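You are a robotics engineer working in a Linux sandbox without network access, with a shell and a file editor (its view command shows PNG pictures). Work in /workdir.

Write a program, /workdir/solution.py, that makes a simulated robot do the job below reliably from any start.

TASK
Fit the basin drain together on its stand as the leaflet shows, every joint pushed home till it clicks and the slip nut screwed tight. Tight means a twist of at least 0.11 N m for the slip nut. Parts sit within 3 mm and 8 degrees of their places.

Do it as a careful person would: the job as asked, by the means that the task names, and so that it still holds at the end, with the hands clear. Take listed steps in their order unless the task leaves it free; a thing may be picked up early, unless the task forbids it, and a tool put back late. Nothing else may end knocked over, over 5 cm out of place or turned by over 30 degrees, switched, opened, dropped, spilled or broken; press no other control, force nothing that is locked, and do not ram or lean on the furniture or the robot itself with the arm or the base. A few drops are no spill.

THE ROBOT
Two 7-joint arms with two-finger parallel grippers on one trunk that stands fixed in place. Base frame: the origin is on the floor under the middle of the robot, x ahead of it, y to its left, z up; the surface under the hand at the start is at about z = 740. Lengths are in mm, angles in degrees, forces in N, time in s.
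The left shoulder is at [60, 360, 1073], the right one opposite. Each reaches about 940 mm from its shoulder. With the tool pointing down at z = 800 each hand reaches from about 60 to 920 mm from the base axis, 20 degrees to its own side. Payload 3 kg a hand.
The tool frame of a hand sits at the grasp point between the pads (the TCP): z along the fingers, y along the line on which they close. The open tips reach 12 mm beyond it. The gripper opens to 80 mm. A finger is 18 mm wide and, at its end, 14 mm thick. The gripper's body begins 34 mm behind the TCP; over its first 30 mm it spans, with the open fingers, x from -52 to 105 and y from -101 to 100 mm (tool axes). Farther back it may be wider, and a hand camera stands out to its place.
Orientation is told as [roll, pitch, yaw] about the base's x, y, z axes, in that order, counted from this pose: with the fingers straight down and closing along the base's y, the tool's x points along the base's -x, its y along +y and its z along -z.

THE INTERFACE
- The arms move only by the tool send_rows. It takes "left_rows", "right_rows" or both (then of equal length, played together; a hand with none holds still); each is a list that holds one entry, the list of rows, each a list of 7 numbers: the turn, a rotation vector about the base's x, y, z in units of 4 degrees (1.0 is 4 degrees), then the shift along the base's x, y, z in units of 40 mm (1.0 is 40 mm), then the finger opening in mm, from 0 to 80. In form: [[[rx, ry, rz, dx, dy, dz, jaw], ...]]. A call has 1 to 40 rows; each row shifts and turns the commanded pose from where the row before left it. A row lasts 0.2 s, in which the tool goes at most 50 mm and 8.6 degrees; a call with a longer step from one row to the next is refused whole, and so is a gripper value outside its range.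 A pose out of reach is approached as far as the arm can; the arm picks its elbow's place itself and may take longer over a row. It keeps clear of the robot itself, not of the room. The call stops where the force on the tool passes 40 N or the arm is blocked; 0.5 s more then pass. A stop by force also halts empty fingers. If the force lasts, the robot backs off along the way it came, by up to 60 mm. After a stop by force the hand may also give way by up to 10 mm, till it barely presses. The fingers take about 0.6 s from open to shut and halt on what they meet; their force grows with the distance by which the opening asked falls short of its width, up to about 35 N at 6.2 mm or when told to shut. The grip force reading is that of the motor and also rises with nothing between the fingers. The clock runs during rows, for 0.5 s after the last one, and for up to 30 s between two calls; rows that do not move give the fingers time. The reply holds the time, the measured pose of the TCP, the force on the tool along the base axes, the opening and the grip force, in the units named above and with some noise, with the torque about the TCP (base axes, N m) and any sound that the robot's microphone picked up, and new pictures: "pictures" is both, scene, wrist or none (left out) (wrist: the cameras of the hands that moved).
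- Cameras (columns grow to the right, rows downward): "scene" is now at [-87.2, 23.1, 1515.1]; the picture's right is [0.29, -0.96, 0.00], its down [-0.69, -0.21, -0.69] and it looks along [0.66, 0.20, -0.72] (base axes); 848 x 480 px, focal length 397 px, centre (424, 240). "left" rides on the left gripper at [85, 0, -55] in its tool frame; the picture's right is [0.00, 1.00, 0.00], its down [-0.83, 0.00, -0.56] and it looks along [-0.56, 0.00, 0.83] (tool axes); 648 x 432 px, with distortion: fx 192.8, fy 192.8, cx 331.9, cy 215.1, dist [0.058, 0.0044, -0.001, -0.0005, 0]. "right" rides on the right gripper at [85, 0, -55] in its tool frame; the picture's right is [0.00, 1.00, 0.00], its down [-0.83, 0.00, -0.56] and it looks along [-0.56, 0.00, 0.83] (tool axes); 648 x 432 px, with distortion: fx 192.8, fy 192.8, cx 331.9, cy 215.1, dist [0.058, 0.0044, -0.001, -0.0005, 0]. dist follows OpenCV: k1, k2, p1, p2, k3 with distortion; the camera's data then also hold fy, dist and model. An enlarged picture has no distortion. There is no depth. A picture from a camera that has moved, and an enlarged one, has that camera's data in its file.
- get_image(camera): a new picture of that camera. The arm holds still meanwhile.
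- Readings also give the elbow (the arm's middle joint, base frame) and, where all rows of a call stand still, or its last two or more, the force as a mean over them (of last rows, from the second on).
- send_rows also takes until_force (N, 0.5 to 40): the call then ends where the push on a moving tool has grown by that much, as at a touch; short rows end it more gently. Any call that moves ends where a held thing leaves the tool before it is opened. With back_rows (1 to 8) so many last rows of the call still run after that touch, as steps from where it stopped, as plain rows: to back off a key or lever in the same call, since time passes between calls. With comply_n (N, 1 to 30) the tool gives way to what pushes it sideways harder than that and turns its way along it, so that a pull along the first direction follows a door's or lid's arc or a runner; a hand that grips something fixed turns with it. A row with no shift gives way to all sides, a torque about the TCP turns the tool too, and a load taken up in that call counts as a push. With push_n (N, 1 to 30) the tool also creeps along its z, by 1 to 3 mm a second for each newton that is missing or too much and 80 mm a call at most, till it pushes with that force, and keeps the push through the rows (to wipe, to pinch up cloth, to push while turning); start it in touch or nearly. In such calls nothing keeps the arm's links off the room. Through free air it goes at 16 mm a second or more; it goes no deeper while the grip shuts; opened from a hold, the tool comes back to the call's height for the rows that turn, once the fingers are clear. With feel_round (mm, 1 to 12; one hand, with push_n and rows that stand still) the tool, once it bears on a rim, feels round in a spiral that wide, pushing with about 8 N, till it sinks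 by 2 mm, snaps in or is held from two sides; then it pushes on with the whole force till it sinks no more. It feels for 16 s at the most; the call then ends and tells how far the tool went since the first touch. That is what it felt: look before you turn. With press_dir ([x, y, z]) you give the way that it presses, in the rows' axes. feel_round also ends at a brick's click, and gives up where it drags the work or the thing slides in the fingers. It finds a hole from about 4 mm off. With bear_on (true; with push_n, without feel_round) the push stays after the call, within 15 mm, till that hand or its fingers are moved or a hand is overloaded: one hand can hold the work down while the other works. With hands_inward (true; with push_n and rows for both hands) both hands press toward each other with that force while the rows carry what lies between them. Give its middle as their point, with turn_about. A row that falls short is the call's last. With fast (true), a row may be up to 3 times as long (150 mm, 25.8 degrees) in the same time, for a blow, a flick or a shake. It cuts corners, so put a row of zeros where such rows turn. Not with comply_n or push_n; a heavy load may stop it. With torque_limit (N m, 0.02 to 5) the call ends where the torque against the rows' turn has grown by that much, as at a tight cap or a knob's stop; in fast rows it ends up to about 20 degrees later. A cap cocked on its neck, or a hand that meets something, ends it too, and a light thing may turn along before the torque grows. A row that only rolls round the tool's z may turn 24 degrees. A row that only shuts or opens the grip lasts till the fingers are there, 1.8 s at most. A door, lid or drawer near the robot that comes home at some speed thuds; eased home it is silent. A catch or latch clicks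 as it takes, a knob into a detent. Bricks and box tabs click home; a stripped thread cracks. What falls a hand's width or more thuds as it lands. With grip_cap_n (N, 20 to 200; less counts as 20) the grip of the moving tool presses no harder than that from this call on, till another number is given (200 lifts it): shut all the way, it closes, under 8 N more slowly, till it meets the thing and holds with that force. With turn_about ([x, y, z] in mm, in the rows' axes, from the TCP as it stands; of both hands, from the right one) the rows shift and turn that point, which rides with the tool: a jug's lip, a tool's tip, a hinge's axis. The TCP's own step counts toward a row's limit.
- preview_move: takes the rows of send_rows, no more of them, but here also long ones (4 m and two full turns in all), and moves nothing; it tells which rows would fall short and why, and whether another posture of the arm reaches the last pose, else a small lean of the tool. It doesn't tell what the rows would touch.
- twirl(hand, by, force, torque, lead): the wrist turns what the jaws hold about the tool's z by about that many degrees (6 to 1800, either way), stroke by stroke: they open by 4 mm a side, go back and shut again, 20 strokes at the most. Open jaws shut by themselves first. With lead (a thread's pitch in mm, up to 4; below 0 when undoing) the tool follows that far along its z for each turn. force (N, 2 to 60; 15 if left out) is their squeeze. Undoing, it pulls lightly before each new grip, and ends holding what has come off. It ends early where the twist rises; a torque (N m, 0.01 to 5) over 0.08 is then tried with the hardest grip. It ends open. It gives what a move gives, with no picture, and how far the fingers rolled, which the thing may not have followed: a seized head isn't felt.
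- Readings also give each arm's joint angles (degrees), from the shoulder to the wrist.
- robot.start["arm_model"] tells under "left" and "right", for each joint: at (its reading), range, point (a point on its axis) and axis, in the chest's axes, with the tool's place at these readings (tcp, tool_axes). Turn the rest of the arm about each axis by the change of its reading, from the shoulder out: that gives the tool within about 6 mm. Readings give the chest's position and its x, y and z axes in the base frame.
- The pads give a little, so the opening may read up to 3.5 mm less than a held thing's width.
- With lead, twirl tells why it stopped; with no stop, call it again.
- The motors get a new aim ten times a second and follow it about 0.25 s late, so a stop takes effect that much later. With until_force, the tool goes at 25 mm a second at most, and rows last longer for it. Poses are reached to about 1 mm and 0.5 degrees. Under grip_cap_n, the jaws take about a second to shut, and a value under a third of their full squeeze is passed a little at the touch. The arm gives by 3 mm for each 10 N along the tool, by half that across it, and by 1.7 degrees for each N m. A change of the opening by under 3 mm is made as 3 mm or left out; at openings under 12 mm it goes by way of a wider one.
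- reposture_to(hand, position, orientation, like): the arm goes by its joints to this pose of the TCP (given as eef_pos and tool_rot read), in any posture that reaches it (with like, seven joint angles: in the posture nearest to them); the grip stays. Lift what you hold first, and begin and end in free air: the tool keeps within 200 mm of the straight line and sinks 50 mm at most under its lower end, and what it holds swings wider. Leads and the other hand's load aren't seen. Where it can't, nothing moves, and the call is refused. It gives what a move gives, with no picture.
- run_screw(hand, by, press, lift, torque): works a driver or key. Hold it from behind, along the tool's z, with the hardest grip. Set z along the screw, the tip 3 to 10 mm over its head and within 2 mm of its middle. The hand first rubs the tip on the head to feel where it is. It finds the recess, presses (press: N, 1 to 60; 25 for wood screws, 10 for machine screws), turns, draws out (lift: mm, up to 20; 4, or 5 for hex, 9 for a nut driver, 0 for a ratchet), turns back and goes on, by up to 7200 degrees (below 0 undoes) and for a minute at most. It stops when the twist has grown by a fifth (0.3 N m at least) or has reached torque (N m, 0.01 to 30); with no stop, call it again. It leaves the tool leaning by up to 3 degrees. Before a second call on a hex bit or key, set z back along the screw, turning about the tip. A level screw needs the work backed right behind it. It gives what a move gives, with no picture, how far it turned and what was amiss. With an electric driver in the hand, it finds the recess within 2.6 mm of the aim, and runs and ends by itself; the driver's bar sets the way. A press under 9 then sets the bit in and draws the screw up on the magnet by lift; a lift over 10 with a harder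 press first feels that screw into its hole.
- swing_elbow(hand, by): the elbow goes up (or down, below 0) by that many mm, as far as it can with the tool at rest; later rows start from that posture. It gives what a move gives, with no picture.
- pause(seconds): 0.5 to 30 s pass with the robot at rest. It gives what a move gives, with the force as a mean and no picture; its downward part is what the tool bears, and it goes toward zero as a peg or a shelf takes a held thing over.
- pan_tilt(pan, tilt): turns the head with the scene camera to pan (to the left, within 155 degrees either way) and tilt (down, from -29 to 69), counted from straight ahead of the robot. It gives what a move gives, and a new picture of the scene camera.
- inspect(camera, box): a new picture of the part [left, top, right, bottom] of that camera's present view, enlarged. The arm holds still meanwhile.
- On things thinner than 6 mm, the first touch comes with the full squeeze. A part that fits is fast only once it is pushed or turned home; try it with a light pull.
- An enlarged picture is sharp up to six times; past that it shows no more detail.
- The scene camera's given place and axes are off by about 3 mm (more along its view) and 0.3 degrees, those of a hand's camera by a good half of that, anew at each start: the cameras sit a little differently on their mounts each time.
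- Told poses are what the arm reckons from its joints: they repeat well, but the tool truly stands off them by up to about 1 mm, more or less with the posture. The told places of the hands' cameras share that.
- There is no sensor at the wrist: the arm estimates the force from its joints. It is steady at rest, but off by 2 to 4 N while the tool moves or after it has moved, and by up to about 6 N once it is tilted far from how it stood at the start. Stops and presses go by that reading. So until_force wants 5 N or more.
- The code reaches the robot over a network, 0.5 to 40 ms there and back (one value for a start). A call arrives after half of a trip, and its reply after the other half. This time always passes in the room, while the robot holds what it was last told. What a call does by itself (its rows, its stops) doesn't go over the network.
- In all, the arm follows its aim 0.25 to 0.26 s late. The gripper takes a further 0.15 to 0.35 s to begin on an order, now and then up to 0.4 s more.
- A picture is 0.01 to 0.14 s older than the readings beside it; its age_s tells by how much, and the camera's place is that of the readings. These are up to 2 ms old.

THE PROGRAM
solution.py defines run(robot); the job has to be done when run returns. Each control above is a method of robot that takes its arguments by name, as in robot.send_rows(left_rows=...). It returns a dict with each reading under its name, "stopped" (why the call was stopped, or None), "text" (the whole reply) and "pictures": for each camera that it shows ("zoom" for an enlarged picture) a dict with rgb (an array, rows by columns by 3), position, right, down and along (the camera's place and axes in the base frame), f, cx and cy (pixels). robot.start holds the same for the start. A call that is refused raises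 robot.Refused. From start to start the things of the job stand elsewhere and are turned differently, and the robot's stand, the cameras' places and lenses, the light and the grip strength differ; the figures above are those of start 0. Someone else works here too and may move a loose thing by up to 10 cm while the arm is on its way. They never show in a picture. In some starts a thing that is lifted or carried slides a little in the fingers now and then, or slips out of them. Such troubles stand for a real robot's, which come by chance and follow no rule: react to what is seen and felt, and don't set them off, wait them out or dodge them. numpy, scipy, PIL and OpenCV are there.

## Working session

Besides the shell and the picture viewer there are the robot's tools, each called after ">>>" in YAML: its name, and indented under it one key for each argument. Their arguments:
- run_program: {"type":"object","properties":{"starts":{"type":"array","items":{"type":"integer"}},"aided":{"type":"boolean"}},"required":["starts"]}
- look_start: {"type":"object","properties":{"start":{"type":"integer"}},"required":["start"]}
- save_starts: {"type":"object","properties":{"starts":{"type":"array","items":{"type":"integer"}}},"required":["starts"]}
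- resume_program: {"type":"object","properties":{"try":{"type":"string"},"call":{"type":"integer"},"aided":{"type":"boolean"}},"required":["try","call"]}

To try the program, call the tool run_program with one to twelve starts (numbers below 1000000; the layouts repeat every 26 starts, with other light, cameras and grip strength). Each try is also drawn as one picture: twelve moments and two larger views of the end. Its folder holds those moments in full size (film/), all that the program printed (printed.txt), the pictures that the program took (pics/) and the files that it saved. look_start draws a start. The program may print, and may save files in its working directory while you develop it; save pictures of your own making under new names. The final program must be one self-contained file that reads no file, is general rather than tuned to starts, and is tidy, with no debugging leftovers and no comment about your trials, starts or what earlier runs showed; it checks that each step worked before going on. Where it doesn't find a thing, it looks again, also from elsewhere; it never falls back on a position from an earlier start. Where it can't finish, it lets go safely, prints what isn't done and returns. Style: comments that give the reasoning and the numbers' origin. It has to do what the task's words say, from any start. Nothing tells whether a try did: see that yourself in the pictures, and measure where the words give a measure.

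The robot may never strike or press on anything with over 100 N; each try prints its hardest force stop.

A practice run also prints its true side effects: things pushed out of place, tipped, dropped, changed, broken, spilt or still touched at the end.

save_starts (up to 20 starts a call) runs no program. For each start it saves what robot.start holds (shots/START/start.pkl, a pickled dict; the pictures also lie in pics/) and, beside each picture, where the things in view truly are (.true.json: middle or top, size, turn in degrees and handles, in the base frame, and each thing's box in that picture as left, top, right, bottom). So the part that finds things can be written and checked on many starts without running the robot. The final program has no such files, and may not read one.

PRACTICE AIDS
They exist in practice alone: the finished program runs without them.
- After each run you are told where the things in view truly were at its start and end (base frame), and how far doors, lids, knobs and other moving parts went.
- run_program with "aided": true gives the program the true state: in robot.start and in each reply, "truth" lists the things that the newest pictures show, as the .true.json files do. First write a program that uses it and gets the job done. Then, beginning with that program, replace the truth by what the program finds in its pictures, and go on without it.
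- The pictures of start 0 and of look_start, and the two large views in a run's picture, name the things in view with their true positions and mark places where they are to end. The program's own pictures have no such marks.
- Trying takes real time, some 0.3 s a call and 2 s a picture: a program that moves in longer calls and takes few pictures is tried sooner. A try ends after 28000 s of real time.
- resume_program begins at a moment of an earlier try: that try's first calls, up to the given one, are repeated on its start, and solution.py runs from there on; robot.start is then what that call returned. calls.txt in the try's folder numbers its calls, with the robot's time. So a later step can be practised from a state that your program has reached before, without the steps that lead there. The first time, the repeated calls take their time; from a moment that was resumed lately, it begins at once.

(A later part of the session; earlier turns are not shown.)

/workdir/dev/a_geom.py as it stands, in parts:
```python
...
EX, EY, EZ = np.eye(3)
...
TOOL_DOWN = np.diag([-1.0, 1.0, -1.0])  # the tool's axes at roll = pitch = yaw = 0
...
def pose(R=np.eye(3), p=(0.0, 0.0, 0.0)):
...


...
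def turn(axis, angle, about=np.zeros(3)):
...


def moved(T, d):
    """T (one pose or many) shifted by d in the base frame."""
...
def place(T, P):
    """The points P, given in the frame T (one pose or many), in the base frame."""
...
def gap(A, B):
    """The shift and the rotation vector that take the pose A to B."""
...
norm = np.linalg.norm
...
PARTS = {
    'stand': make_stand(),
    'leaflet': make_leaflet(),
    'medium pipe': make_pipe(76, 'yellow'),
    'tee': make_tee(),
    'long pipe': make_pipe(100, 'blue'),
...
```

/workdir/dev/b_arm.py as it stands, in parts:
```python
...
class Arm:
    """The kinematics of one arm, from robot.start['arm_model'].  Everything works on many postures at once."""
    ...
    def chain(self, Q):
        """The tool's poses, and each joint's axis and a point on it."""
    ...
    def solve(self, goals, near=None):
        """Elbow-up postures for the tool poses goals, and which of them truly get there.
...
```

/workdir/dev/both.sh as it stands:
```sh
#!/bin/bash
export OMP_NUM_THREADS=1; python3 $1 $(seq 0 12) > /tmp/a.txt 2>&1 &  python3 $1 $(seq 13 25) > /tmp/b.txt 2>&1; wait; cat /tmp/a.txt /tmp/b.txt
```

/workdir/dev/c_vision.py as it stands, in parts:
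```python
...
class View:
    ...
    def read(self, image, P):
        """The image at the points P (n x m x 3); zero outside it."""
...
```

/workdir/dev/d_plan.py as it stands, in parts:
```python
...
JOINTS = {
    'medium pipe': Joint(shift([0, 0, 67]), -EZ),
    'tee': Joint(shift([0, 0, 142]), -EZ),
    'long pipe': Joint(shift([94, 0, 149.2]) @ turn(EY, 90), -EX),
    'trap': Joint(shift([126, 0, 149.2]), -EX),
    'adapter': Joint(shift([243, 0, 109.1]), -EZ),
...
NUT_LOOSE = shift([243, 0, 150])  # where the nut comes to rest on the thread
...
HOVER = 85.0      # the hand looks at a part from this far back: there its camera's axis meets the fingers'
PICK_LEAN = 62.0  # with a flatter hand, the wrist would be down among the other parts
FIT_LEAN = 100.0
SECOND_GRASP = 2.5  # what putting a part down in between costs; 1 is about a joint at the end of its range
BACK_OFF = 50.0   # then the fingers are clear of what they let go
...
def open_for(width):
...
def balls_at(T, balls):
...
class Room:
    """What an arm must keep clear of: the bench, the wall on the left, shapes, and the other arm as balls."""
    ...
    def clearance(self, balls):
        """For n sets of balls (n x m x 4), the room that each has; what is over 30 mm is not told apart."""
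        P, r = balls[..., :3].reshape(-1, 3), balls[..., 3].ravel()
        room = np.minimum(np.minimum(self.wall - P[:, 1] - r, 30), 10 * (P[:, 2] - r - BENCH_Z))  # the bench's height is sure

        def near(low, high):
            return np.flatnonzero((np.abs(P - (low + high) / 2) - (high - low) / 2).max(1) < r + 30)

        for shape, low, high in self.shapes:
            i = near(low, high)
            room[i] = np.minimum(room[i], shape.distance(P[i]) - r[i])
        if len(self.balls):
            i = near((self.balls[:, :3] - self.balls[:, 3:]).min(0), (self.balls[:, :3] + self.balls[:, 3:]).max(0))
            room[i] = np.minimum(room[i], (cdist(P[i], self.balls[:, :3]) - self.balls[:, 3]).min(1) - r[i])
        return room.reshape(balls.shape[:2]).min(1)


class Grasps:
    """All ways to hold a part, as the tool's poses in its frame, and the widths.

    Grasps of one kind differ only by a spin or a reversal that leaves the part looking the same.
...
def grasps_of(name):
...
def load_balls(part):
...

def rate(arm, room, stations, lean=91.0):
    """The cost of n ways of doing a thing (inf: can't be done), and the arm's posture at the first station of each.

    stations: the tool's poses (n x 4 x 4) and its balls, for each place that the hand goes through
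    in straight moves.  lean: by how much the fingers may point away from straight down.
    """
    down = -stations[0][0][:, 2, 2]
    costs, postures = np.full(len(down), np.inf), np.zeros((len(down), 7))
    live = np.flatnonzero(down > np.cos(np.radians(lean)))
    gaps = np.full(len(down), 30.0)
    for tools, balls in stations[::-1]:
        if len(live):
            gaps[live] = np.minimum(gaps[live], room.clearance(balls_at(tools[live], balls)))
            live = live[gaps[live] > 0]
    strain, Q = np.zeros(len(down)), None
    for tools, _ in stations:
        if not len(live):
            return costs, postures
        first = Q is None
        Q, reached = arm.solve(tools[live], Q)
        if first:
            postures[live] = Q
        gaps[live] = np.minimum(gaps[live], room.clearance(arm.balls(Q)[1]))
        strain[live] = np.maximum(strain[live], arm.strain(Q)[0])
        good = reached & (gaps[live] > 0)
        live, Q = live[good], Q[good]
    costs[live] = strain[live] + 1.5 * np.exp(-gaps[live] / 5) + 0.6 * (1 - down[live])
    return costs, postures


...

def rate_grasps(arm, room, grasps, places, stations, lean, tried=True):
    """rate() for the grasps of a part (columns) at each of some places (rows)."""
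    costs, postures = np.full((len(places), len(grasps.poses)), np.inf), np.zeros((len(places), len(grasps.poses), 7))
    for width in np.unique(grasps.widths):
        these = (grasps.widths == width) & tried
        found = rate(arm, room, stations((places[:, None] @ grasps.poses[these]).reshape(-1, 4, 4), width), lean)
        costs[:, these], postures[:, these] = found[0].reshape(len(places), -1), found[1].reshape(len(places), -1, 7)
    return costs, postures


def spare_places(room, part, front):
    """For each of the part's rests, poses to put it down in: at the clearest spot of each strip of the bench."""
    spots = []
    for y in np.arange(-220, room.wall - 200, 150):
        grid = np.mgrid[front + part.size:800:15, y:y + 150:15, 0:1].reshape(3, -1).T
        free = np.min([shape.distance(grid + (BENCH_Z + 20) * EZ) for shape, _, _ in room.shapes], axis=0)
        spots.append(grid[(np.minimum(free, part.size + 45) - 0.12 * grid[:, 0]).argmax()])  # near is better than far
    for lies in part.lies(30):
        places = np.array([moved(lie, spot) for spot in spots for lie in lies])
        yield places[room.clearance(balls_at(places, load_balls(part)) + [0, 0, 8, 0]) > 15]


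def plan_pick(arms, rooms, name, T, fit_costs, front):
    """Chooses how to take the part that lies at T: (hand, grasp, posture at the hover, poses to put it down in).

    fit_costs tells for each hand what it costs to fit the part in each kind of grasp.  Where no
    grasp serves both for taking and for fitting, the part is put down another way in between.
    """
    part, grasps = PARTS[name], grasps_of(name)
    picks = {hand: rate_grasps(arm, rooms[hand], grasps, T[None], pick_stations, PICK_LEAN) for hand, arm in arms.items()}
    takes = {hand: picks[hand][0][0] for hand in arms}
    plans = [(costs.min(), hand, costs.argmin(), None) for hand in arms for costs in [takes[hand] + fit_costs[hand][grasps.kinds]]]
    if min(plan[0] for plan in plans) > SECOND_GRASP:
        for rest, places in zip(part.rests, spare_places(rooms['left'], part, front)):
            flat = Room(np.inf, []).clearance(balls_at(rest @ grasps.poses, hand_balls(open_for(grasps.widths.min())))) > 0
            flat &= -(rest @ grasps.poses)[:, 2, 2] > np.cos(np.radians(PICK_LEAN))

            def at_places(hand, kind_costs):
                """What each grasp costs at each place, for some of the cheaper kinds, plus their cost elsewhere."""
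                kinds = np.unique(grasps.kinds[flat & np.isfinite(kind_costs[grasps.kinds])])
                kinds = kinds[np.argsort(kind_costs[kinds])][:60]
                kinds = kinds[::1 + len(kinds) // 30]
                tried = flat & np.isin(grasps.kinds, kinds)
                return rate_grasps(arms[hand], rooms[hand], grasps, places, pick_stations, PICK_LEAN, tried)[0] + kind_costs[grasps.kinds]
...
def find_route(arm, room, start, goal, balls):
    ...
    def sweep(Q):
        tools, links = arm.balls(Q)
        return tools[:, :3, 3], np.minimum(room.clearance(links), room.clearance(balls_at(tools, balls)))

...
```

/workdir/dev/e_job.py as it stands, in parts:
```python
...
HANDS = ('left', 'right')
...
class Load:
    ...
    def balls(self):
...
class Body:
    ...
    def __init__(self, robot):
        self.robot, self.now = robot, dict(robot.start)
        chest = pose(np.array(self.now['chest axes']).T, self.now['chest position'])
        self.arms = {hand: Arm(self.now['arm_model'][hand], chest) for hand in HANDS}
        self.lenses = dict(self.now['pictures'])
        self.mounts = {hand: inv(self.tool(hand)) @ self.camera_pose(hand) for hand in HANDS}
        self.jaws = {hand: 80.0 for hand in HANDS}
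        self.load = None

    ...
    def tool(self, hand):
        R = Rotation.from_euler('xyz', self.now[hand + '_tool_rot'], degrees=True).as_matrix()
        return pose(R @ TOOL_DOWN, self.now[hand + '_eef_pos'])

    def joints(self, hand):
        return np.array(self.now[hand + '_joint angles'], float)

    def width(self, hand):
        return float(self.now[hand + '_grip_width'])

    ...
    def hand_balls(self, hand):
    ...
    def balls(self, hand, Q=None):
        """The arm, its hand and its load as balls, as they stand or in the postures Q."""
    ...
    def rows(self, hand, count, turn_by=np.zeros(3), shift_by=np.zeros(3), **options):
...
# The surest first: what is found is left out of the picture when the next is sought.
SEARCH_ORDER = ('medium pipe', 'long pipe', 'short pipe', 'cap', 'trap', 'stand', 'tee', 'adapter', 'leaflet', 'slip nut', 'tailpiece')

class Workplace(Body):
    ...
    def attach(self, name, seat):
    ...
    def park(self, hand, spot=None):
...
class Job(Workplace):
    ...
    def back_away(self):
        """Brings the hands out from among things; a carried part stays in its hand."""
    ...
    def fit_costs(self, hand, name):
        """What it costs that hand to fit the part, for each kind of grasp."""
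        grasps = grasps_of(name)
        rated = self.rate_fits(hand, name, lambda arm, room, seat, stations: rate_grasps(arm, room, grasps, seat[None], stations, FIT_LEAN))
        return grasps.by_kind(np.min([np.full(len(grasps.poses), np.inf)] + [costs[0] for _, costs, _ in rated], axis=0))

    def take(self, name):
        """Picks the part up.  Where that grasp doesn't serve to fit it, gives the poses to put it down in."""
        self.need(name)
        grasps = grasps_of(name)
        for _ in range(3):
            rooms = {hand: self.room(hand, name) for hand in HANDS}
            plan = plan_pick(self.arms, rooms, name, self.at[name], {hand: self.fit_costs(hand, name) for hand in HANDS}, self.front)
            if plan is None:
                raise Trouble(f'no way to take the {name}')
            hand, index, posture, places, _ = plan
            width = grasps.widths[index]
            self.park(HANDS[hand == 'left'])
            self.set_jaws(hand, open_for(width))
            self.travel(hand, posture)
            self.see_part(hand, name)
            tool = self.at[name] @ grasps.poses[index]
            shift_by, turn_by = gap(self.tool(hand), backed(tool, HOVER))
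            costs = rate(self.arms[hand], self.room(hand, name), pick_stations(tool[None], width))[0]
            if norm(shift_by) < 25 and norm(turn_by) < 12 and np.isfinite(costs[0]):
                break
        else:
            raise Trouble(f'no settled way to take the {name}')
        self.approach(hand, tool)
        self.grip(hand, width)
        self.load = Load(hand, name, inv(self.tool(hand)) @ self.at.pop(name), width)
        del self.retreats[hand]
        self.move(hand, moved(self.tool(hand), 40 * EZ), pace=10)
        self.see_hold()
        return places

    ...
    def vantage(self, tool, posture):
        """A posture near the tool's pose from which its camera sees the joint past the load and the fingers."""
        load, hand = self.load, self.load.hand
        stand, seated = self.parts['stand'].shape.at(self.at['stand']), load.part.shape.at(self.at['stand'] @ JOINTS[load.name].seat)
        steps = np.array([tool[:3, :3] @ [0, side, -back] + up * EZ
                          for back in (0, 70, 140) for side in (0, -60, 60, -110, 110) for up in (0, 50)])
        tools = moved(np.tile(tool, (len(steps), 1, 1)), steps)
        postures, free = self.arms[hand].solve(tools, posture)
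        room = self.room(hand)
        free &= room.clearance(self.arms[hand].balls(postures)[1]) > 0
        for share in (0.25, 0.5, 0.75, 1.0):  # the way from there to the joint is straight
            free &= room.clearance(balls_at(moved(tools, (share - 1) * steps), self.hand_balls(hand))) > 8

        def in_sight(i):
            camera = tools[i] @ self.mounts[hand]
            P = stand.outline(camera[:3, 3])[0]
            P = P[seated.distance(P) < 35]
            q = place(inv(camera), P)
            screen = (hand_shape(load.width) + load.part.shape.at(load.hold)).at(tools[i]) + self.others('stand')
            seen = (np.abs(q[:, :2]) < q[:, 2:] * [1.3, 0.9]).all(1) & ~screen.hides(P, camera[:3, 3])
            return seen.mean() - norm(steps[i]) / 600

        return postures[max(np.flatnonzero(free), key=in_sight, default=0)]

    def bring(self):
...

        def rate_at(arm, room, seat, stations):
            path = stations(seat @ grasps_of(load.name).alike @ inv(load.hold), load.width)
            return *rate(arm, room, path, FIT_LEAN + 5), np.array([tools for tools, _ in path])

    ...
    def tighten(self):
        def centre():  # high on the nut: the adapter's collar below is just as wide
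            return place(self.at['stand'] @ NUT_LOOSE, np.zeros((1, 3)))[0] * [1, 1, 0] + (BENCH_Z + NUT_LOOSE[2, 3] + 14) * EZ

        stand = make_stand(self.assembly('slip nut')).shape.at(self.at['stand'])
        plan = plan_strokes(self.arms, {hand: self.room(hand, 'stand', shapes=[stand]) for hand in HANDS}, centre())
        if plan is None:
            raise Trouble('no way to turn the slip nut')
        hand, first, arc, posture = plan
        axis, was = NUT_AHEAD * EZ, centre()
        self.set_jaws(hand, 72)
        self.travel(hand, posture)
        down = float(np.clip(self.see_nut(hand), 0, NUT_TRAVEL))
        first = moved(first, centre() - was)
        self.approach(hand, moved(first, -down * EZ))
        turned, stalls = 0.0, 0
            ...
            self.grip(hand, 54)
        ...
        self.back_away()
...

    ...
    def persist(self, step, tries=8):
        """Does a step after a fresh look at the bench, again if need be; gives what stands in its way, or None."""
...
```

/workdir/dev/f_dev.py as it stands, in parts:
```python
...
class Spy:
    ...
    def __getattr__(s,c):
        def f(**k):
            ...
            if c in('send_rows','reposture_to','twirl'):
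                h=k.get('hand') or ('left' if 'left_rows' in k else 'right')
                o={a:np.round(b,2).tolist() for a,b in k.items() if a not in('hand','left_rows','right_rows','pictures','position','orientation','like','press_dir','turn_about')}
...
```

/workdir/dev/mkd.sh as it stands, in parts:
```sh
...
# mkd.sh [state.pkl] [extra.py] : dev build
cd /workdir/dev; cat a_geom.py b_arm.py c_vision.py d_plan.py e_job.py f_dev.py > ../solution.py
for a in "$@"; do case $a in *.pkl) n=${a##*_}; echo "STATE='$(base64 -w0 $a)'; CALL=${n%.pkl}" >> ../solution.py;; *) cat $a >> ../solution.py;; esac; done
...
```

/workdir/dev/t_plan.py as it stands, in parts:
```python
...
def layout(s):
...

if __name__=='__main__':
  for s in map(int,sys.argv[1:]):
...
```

```bash
cd /workdir/dev; cat > t_kin.py <<'E'
from t_plan import *
import lib
exec(open('e_job.py').read())
class Fake:
    class Refused(Exception): pass
    def __init__(s,st):
        s.start=st; s.now=dict(st); chest=pose(np.array(st['chest axes']).T,st['chest position']); s.A={h:Arm(st['arm_model'][h],chest) for h in HANDS}; s.n=0; s.job=None; s.want=50; s.turned=0
    def set(s,h,q):
        T=s.A[h].chain(np.array(q)[None])[0][0]; s.now[h+'_joint angles']=list(q); s.now[h+'_eef_pos']=T[:3,3]
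        s.now[h+'_tool_rot']=Rotation.from_matrix(T[:3,:3]@TOOL_DOWN).as_euler('xyz',degrees=True); s.n+=1
        return {**s.now,'stopped':None,'text':'snap'}
    def reposture_to(s,hand,position,orientation,like): return s.set(hand,like)
    def send_rows(s,turn_about=(0,0,0),torque_limit=None,**k):
        h='left' if 'left_rows' in k else 'right'; rows=np.array(k[h+'_rows'][0]); q=np.array(s.now[h+'_joint angles'],float); T=s.A[h].chain(q[None])[0][0]
        s.now[h+'_grip_width']=rows[-1,6] or s.want; ab=T[:3,:3].T@np.array(turn_about,float)
        if torque_limit:
            s.turned+=1
            if s.turned>2: return {**s.set(h,q),'stopped':'torque'}
        for r in rows:
            T=moved(turn(r[:3]*4,1,T[:3,3]+T[:3,:3]@ab)@T,r[3:6]*40); Q,ok=s.A[h].solve(T[None],q); q=Q[0]
        if not ok[0]: OUT.append('(unreached)')
        return s.set(h,q)
OUT=[]
def wrap(cls,name,after):
    old=getattr(cls,name) if isinstance(cls,type) else cls[name]
    def new(*a,**k):
        r=old(*a,**k); after(r,*a,**k); return r
    if isinstance(cls,type): setattr(cls,name,new)
    else: cls[name]=new
wrap(globals(),'plan_pick',lambda p,arms,rooms,n,T,*a: OUT.append('%s:%s'%(n[:3],'%s%.1f%s'%(p[0][0],p[4],'' if p[3] is None else '>') if p else 'NONE')))
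wrap(globals(),'plan_strokes',lambda p,*a: OUT.append('str:%s'%('%s%d'%(p[0][0],p[2]) if p else 'NONE')))
class KJob(Job):
    def survey(s):
        for h in HANDS: s.park(h)
    def see_part(s,*a): pass
    def see_stand(s,*a): pass
    def see_hold(s): return False
    def see_nut(s,h): return 6.5*(s.robot.turned>0)
    def grip(s,h,w): s.robot.want=w-1; Job.grip(s,h,w)
def trial(s,change=None):
    st,at=layout(s); r=Fake(st); j=KJob(r); OUT.clear(); t0=time.time()
    if change: change(at)
    for h in HANDS: j.park(h)
    j.at=at; j.wall={1:830,21:778}.get(s,731); j.front=min(place(T,PARTS[n].skin)[:,0].min() for n,T in at.items()); j.stand_home=at['stand']
    for n in [*list(JOINTS)[:7],'tighten',*list(JOINTS)[7:]]:
        tr=j.persist(j.tighten if n=='tighten' else functools.partial(j.fit,n),tries=1)
        if tr:
            OUT.append('<<%s>>'%tr); j.load=None; j.at.pop(n,None); j.back_away()
            if n!='tighten': j.attach(n,NUT_LOOSE if n=='slip nut' else JOINTS[n].seat)
    print(s,' '.join(OUT),'slid%.0f'%norm(gap(j.stand_home,j.at['stand'])[0]),'%d calls %.0fs'%(r.n,time.time()-t0),flush=True)
if __name__=='__main__':
    for s in map(int,sys.argv[1:]): trial(s)
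E
time ./both.sh t_kin.py
```

```text
13 med:l0.7 tee:l0.0 lon:r0.3 tra:r1.9 ada:l0.4 tai:l0.0 sli:l0.3 str:r60 sho:l0.5 cap:l0.6 slid0 216 calls 31s
14 med:l0.7 tee:NONE <<no way to take the tee>> lon:r1.3 tra:r4.0> tra:r1.3 ada:l0.4 tai:l0.0 sli:l0.2 str:l60 sho:NONE <<no way to take the short pipe>> cap:l0.7 slid40 189 calls 35s
15 med:l0.7 tee:NONE <<no way to take the tee>> lon:r0.6 tra:r5.4> tra:r1.3 ada:l0.4 tai:l0.0 sli:l0.2 str:r60 sho:l0.6 cap:l0.6 slid0 209 calls 36s
16 med:l0.7 tee:l3.0> tee:l0.0 lon:r1.1 tra:r3.9> tra:r1.4 ada:l1.0 tai:l0.2 sli:l0.7 str:r45 sho:l0.7 cap:l0.6 slid40 232 calls 33s
17 med:l0.0 tee:l3.1> tee:l0.0 lon:r0.2 tra:r4.2> tra:r1.4 ada:l0.5 tai:l0.1 sli:l0.3 str:r45 sho:l0.6 cap:l0.7 slid0 234 calls 34s
18 med:l1.1 tee:l0.0 lon:r1.9 tra:r1.5 ada:l0.4 tai:l0.0 sli:l0.2 str:r60 sho:l0.6 cap:l0.7 slid0 214 calls 30s
19 med:l0.6 tee:l4.1> tee:l1.5 lon:r0.2 tra:r3.9> tra:r1.3 ada:l0.4 tai:l0.0 sli:l0.2 str:r45 sho:l0.7 cap:l0.6 slid0 238 calls 41s
20 med:l1.0 tee:l0.0 lon:r0.3 tra:r2.6 ada:l0.4 tai:l0.0 sli:l0.2 str:l75 sho:l0.7 cap:l0.7 slid40 212 calls 31s
21 med:l1.3 tee:l3.1> tee:l0.0 lon:r0.5 tra:r2.0 ada:l0.5 tai:l0.0 sli:l0.2 str:l60 sho:l0.5 cap:l0.6 slid0 229 calls 31s
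22 med:l0.7 tee:NONE <<no way to take the tee>> lon:r0.2 tra:r5.9> tra:r1.3 ada:l0.4 tai:l0.0 sli:l0.2 str:r60 sho:l0.1 cap:l0.6 slid0 201 calls 38s
23 med:l2.8 tee:l0.0 lon:r0.2 tra:r3.2 ada:l0.6 tai:l0.0 sli:l0.3 str:r60 sho:l0.7 cap:l0.6 slid40 216 calls 36s
24 med:l0.8 tee:NONE <<no way to take the tee>> lon:r0.3 tra:r3.8> tra:r1.3 ada:l0.5 tai:l0.0 sli:l0.3 str:r60 sho:l0.6 cap:l1.7 slid0 206 calls 33s
25 med:l0.7 tee:l3.1> tee:l0.0 lon:r0.4 tra:r3.8> tra:r1.3 ada:l0.6 tai:l0.2 sli:l0.3 str:r60 sho:l0.1 cap:l0.6 slid0 241 calls 33s./both.sh: line 3:  3553 Killed                     python3 $1 $(seq 0 12) > /tmp/a.txt 2>&1

real	7m23.842s
user	6m53.151s
sys	0m43.598s
```

```bash
cd /workdir/dev; python3 - <<'E'
s=open('d_plan.py').read()
s=s.replace('''        return room.reshape(balls.shape[:2]).min(1)
''','''        return room.reshape(balls.shape[:2]).min(1)

    def around(self, T, balls):
        """The room that the balls have when carried to each of the poses T; in batches, to spare the memory."""
        return np.concatenate([self.clearance(balls_at(some, balls)) for some in np.array_split(T, 1 + len(T) // 300)])
''')
s=s.replace("room.clearance(balls_at(tools[live], balls))","room.around(tools[live], balls)")
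s=s.replace("room.clearance(balls_at(tools, balls))","room.around(tools, balls)")
s=s.replace("Room(np.inf, []).clearance(balls_at(rest @ grasps.poses, hand_balls(open_for(grasps.widths.min()))))","Room(np.inf, []).around(rest @ grasps.poses, hand_balls(open_for(grasps.widths.min())))")
s=s.replace("room.clearance(balls_at(places, load_balls(part)) + [0, 0, 8, 0])","room.around(moved(places, 8 * EZ), load_balls(part))")
open('d_plan.py','w').write(s)
s=open('e_job.py').read()
s=s.replace("room.clearance(balls_at(moved(tools, (share - 1) * steps), self.hand_balls(hand)))","room.around(moved(tools, (share - 1) * steps), self.hand_balls(hand))")
open('e_job.py','w').write(s)
E
cat > d1.py <<'E'
from t_kin import *
import resource
def setup(s,upto):
    st,at=layout(s); r=Fake(st); j=KJob(r)
    for h in HANDS: j.park(h)
    j.at=at; j.wall={1:830,21:778}.get(s,731); j.front=min(place(T,PARTS[n].skin)[:,0].min() for n,T in at.items()); j.stand_home=at['stand']
    for n in list(JOINTS)[:list(JOINTS).index(upto)]: at.pop(n); j.attach(n,NUT_LOOSE if n=='slip nut' else JOINTS[n].seat)
    return j
if __name__=='__main__':
  name=sys.argv[1]
  for s in map(int,sys.argv[2:]):
    j=setup(s,name); g=grasps_of(name); T=j.at[name]; print('--',s,T[:3,3],'x',T[:3,0],'z',T[:3,2],len(g.poses),'kinds',g.kinds.max()+1)
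    for h in HANDS:
        room=j.room(h,name); c=rate_grasps(j.arms[h],room,g,T[None],pick_stations,PICK_LEAN)[0][0]; ok=np.isfinite(c)
        print(h,'picks',ok.sum(),'fits',np.isfinite(j.fit_costs(h,name)).sum())
        for i in np.flatnonzero(ok)[np.argsort(c[ok])][:8]: print('   %.1f'%c[i],g.poses[i][:3,3],'z',g.poses[i][:3,2],'x',g.poses[i][:3,0])
    print([(len(p),np.unique(np.round(place(p,PARTS[name].middle[None])[:,0,:2]),axis=0).tolist()) for p in spare_places(j.room('left',name),PARTS[name],j.front)][:1])
E
python3 d1.py tee 14 15 22 24
```

```text
-- 14 [801.76 560.02 768.3 ] x [ 0.24 -0.97  0.  ] z [-0.97 -0.24  0.  ] 1151 kinds 1151
left picks 14 fits 323
   0.0 [  0.     2.9  -45.22] z [-0.   -0.97 -0.26] x [ 0.    0.26 -0.97]
   0.1 [  0.75   2.8  -45.22] z [-0.25 -0.93 -0.26] x [ 0.07  0.25 -0.97]
   0.2 [-0.78  2.9  53.  ] z [ 0.26 -0.97 -0.  ] x [ 0. -0.  1.]
   0.3 [53.5  2.6  7.2] z [-0.5  -0.87  0.  ] x [-0.87  0.5  -0.  ]
   0.3 [53.5   2.51  7.87] z [-0.5  -0.84 -0.22] x [-0.87  0.48  0.13]
   0.3 [-0.78  2.9  46.  ] z [ 0.26 -0.97 -0.  ] x [ 0. -0.  1.]
   0.4 [ -0.75   2.8  -45.22] z [ 0.25 -0.93 -0.26] x [-0.07  0.25 -0.97]
   0.4 [-0.78  2.9  53.  ] z [ 0.26 -0.97  0.  ] x [ 0. -0. -1.]
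right picks 0 fits 0
[(47, [[622.0, -220.0], [622.0, 440.0], [652.0, -70.0], [712.0, 365.0], [787.0, 665.0]])]
-- 15 [794.37 570.04 768.3 ] x [ 0.78 -0.63  0.  ] z [-0.63 -0.78  0.  ] 1151 kinds 1151
left picks 22 fits 365
   0.0 [ 0.  3. 53.] z [-0. -1.  0.] x [-0. -0. -1.]
   0.0 [ 0.  3. 53.] z [-0. -1. -0.] x [-0. -0.  1.]
   0.0 [  0.     2.9  -45.22] z [-0.   -0.97 -0.26] x [ 0.    0.26 -0.97]
   0.0 [-0.78  2.9  46.  ] z [ 0.26 -0.97 -0.  ] x [ 0. -0.  1.]
   0.0 [-0.78  2.9  46.  ] z [ 0.26 -0.97  0.  ] x [ 0. -0. -1.]
   0.0 [-0.78  2.9  53.  ] z [ 0.26 -0.97 -0.  ] x [ 0. -0.  1.]
   0.0 [-0.78  2.9  53.  ] z [ 0.26 -0.97  0.  ] x [ 0. -0. -1.]
   0.0 [ -0.75   2.8  -45.22] z [ 0.25 -0.93 -0.26] x [-0.07  0.25 -0.97]
right picks 0 fits 0
[(52, [[636.0, -220.0], [636.0, -70.0], [636.0, 605.0], [666.0, 185.0], [666.0, 275.0], [696.0, 515.0]])]
-- 22 [759.98 441.76 768.3 ] x [0.97 0.24 0.  ] z [ 0.24 -0.97  0.  ] 1151 kinds 1151
left picks 27 fits 439
   0.0 [52.    2.9   7.98] z [ 0.   -0.97 -0.26] x [-1. -0. -0.]
   0.0 [52.    2.9   7.98] z [-0.   -0.97 -0.26] x [ 1. -0. -0.]
   0.1 [-0.78  2.9  46.  ] z [ 0.26 -0.97  0.  ] x [ 0. -0. -1.]
   0.1 [ 0.  3. 53.] z [-0. -1.  0.] x [-0. -0. -1.]
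   0.1 [ 0.    2.9  53.78] z [-0.   -0.97 -0.26] x [ 0.    0.26 -0.97]
   0.1 [-0.78  2.9  53.  ] z [ 0.26 -0.97  0.  ] x [ 0. -0. -1.]
   0.1 [ -0.78   2.9  -46.  ] z [ 0.26 -0.97 -0.  ] x [ 0. -0.  1.]
   0.2 [51.22  2.8   7.95] z [ 0.26 -0.93 -0.25] x [-0.97 -0.25 -0.07]
right picks 0 fits 33
[(64, [[605.0, -205.0], [605.0, 140.0], [605.0, 335.0], [665.0, -55.0], [695.0, 665.0], [785.0, 455.0]])]
-- 24 [846.7  438.12 768.3 ] x [0.53 0.85 0.  ] z [ 0.85 -0.53  0.  ] 1151 kinds 1151
left picks 20 fits 414
   0.0 [  0.   3. -46.] z [-0. -1.  0.] x [-0. -0. -1.]
   0.0 [  0.     2.9  -46.78] z [-0.   -0.97  0.26] x [-0.   -0.26 -0.97]
   0.0 [ -0.75   2.8  -46.78] z [ 0.25 -0.93  0.26] x [ 0.07 -0.25 -0.97]
   0.1 [ -0.78   2.9  -46.  ] z [ 0.26 -0.97  0.  ] x [ 0. -0. -1.]
   0.1 [  0.75   2.8  -46.78] z [-0.25 -0.93  0.26] x [-0.07 -0.25 -0.97]
   0.1 [ -0.75   2.8  -45.22] z [ 0.25 -0.93 -0.26] x [-0.07  0.25 -0.97]
   0.2 [  0.67   2.51 -47.5 ] z [-0.22 -0.84  0.5 ] x [-0.13 -0.48 -0.87]
   0.3 [  0.    2.6 -47.5] z [-0.   -0.87  0.5 ] x [-0.   -0.5  -0.87]
right picks 0 fits 15
[(57, [[592.0, -220.0], [592.0, 200.0], [592.0, 350.0], [592.0, 665.0], [637.0, 50.0], [772.0, 470.0]])]
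```

```bash
cd /workdir/dev; python3 - <<'E'
s=open('d_plan.py').read()
s=s.replace("PICK_LEAN = 62.0  # with a flatter hand, the wrist would be down among the other parts\nFIT_LEAN = 100.0\n","LEAN = 100.0      # how far from straight down the fingers may point\n")
s=s.replace("stations, lean=91.0):","stations):").replace("  lean: by how much the fingers may point away from straight down.","")
s=s.replace("np.radians(lean)","np.radians(LEAN)").replace("stations, lean, tried=True","stations, tried=True").replace("width), lean)","width))")
s=s.replace(", pick_stations, PICK_LEAN",", pick_stations").replace("np.radians(PICK_LEAN)","np.radians(LEAN)")
open('d_plan.py','w').write(s)
s=open('e_job.py').read()
s=s.replace(", FIT_LEAN + 5)",")").replace(", FIT_LEAN)",")")
open('e_job.py','w').write(s)
s=open('t_kin.py').read()
s=s.replace("'%d calls %.0fs'%(r.n,time.time()-t0)","'%d calls %.0fs %dMB'%(r.n,time.time()-t0,resource.getrusage(0).ru_maxrss/1024)").replace("import lib","import resource")
open('t_kin.py','w').write(s)
E
sed -i 's/,PICK_LEAN//' d1.py; grep -n LEAN *.py | grep -v '^t_plan'; cat > both.sh <<'E'
#!/bin/bash
export OMP_NUM_THREADS=1; f=$1; shift; l=${@:-$(seq 0 25)}; echo $l | tr ' ' '\n' | xargs -P2 -n1 python3 $f 2>&1 | sort -n
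E
time ./both.sh t_kin.py
```

```text
d_plan.py:29:LEAN = 100.0      # how far from straight down the fingers may point
d_plan.py:131:    live = np.flatnonzero(down > np.cos(np.radians(LEAN)))
d_plan.py:202:            flat &= -(rest @ grasps.poses)[:, 2, 2] > np.cos(np.radians(LEAN))
0 med:l0.6 tee:l3.2> tee:l0.1 lon:r0.3 tra:r1.7 ada:l0.4 tai:l0.0 sli:l0.2 str:r60 sho:l0.6 cap:l0.6 slid0 227 calls 33s 1558MB
<string>:371: UserWarning: Gimbal lock detected. Setting third angle to zero since it is not possible to uniquely determine all angles.
<string>:371: UserWarning: Gimbal lock detected. Setting third angle to zero since it is not possible to uniquely determine all angles.
<string>:371: UserWarning: Gimbal lock detected. Setting third angle to zero since it is not possible to uniquely determine all angles.
<string>:401: UserWarning: Gimbal lock detected. Setting third angle to zero since it is not possible to uniquely determine all angles.
<string>:401: UserWarning: Gimbal lock detected. Setting third angle to zero since it is not possible to uniquely determine all angles.
<string>:401: UserWarning: Gimbal lock detected. Setting third angle to zero since it is not possible to uniquely determine all angles.
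<string>:66: UserWarning: Gimbal lock detected. Setting third angle to zero since it is not possible to uniquely determine all angles.
<string>:66: UserWarning: Gimbal lock detected. Setting third angle to zero since it is not possible to uniquely determine all angles.
<string>:66: UserWarning: Gimbal lock detected. Setting third angle to zero since it is not possible to uniquely determine all angles.
1 med:l2.0 tee:l3.1> tee:l0.0 lon:r1.2 tra:l3.9> tra:NONE <<no way to take the trap>> ada:l0.4 tai:l0.0 sli:l0.2 str:l60 sho:l0.6 cap:l0.7 slid40 213 calls 38s 549MB
2 med:l0.6 tee:l3.1> tee:l0.0 lon:r0.2 tra:r1.7 ada:l0.4 tai:l0.0 sli:l0.2 str:r60 sho:l0.6 cap:l0.7 slid0 227 calls 39s 1534MB
3 med:l0.6 tee:l3.0> tee:l0.0 lon:r0.1 tra:r1.5 ada:l0.4 tai:l0.1 sli:l0.7 str:r60 sho:l0.1 cap:l0.6 slid0 223 calls 34s 1470MB
4 med:l0.8 tee:NONE <<no way to take the tee>> lon:r0.1 tra:r1.6 ada:l0.4 tai:l0.0 sli:l0.2 str:r60 sho:l0.7 cap:l0.6 slid0 194 calls 37s 1530MB
5 med:l0.8 tee:NONE <<no way to take the tee>> lon:r0.1 tra:r1.7 ada:l0.4 tai:l0.0 sli:l0.2 str:r60 sho:l0.7 cap:l0.7 slid0 194 calls 37s 1443MB
6 med:l0.6 tee:NONE <<no way to take the tee>> lon:r0.2 tra:r2.3 ada:l0.4 tai:l0.0 sli:l0.2 str:r60 sho:l0.7 cap:l0.6 slid0 195 calls 34s 1458MB
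7 med:l0.6 tee:l4.1> tee:l0.0 lon:r0.1 tra:r2.4 ada:l0.5 tai:l0.1 sli:l0.2 str:r60 sho:l0.7 cap:l0.6 slid40 230 calls 38s 1512MB
8 med:l0.7 tee:l3.2> tee:l0.0 lon:r0.2 tra:r1.6 ada:l0.4 tai:l0.0 sli:l0.2 str:r60 sho:l0.6 cap:l0.7 slid0 228 calls 35s 1538MB
9 med:l0.1 tee:NONE <<no way to take the tee>> lon:r0.1 tra:r1.6 ada:l0.4 tai:l0.0 sli:l0.2 str:r60 sho:l0.7 cap:l0.6 slid0 190 calls 31s 1463MB
10 med:l0.7 tee:l3.1> tee:l0.0 lon:r0.6 tra:NONE <<no way to take the trap>> ada:l0.4 tai:l0.0 sli:l0.3 str:l60 sho:l0.6 cap:l0.8 slid0 196 calls 33s 543MB
11 med:l0.0 tee:l3.5> tee:l0.1 lon:r1.1 tra:r3.8> tra:r1.2 ada:l0.4 tai:l0.0 sli:l0.6 str:l60 sho:l0.7 cap:l0.7 slid40 238 calls 41s 1394MB
12 med:l0.6 tee:NONE <<no way to take the tee>> lon:r0.3 tra:r4.5> tra:r1.4 ada:l0.5 tai:l0.0 sli:l0.3 str:r45 sho:l0.7 cap:l0.6 slid0 204 calls 36s 1456MB
13 med:l0.7 tee:l0.0 lon:r0.3 tra:r1.9 ada:l0.4 tai:l0.0 sli:l0.3 str:r60 sho:l0.5 cap:l0.6 slid0 216 calls 29s 1455MB
14 med:l0.7 tee:l3.5> tee:l0.0 lon:r1.3 tra:r4.0> tra:r1.3 ada:l0.4 tai:l0.0 sli:l0.2 str:l60 sho:NONE <<no way to take the short pipe>> cap:l0.7 slid40 223 calls 40s 1356MB
15 med:l0.7 tee:l3.3> tee:l0.0 lon:r0.6 tra:r5.4> tra:r1.3 ada:l0.4 tai:l0.0 sli:l0.2 str:r60 sho:l0.6 cap:l0.6 slid0 243 calls 41s 1414MB
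16 med:l0.7 tee:l3.0> tee:l0.0 lon:r1.1 tra:r3.9> tra:r1.4 ada:l1.0 tai:l0.2 sli:l0.7 str:r45 sho:l0.7 cap:l0.6 slid40 232 calls 35s 1434MB
17 med:l0.0 tee:l3.1> tee:l0.0 lon:r0.2 tra:r4.2> tra:r1.4 ada:l0.5 tai:l0.1 sli:l0.3 str:r45 sho:l0.6 cap:l0.7 slid0 234 calls 36s 1398MB
18 med:l1.1 tee:l0.0 lon:r1.9 tra:r1.5 ada:l0.4 tai:l0.0 sli:l0.2 str:r60 sho:l0.6 cap:l0.7 slid0 214 calls 32s 1473MB
19 med:l0.6 tee:l4.1> tee:l1.5 lon:r0.2 tra:r3.9> tra:r1.3 ada:l0.4 tai:l0.0 sli:l0.2 str:r45 sho:l0.7 cap:l0.6 slid0 238 calls 41s 1427MB
20 med:l1.0 tee:l0.0 lon:r0.3 tra:r2.6 ada:l0.4 tai:l0.0 sli:l0.2 str:l75 sho:l0.7 cap:l0.7 slid40 212 calls 35s 1502MB
21 med:l1.3 tee:l3.1> tee:l0.0 lon:r0.5 tra:r2.0 ada:l0.5 tai:l0.0 sli:l0.2 str:l60 sho:l0.5 cap:l0.6 slid0 229 calls 35s 1433MB
22 med:l0.7 tee:l3.2> tee:l0.1 lon:r0.2 tra:r5.9> tra:r1.3 ada:l0.4 tai:l0.0 sli:l0.2 str:r60 sho:l0.1 cap:l0.6 slid0 236 calls 44s 1564MB
23 med:l2.8 tee:l0.0 lon:r0.2 tra:r3.2 ada:l0.6 tai:l0.0 sli:l0.3 str:r60 sho:l0.7 cap:l0.6 slid40 216 calls 42s 1527MB
24 med:l0.8 tee:NONE <<no way to take the tee>> lon:r0.3 tra:r3.8> tra:r1.3 ada:l0.5 tai:l0.0 sli:l0.3 str:r60 sho:l0.6 cap:l1.7 slid0 206 calls 36s 1486MB
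25 med:l0.7 tee:l3.1> tee:l0.0 lon:r0.4 tra:r3.8> tra:r1.3 ada:l0.6 tai:l0.2 sli:l0.3 str:r60 sho:l0.1 cap:l0.6 slid0 241 calls 35s 1481MB
real	8m2.726s
user	14m48.233s
sys	0m46.356s
```

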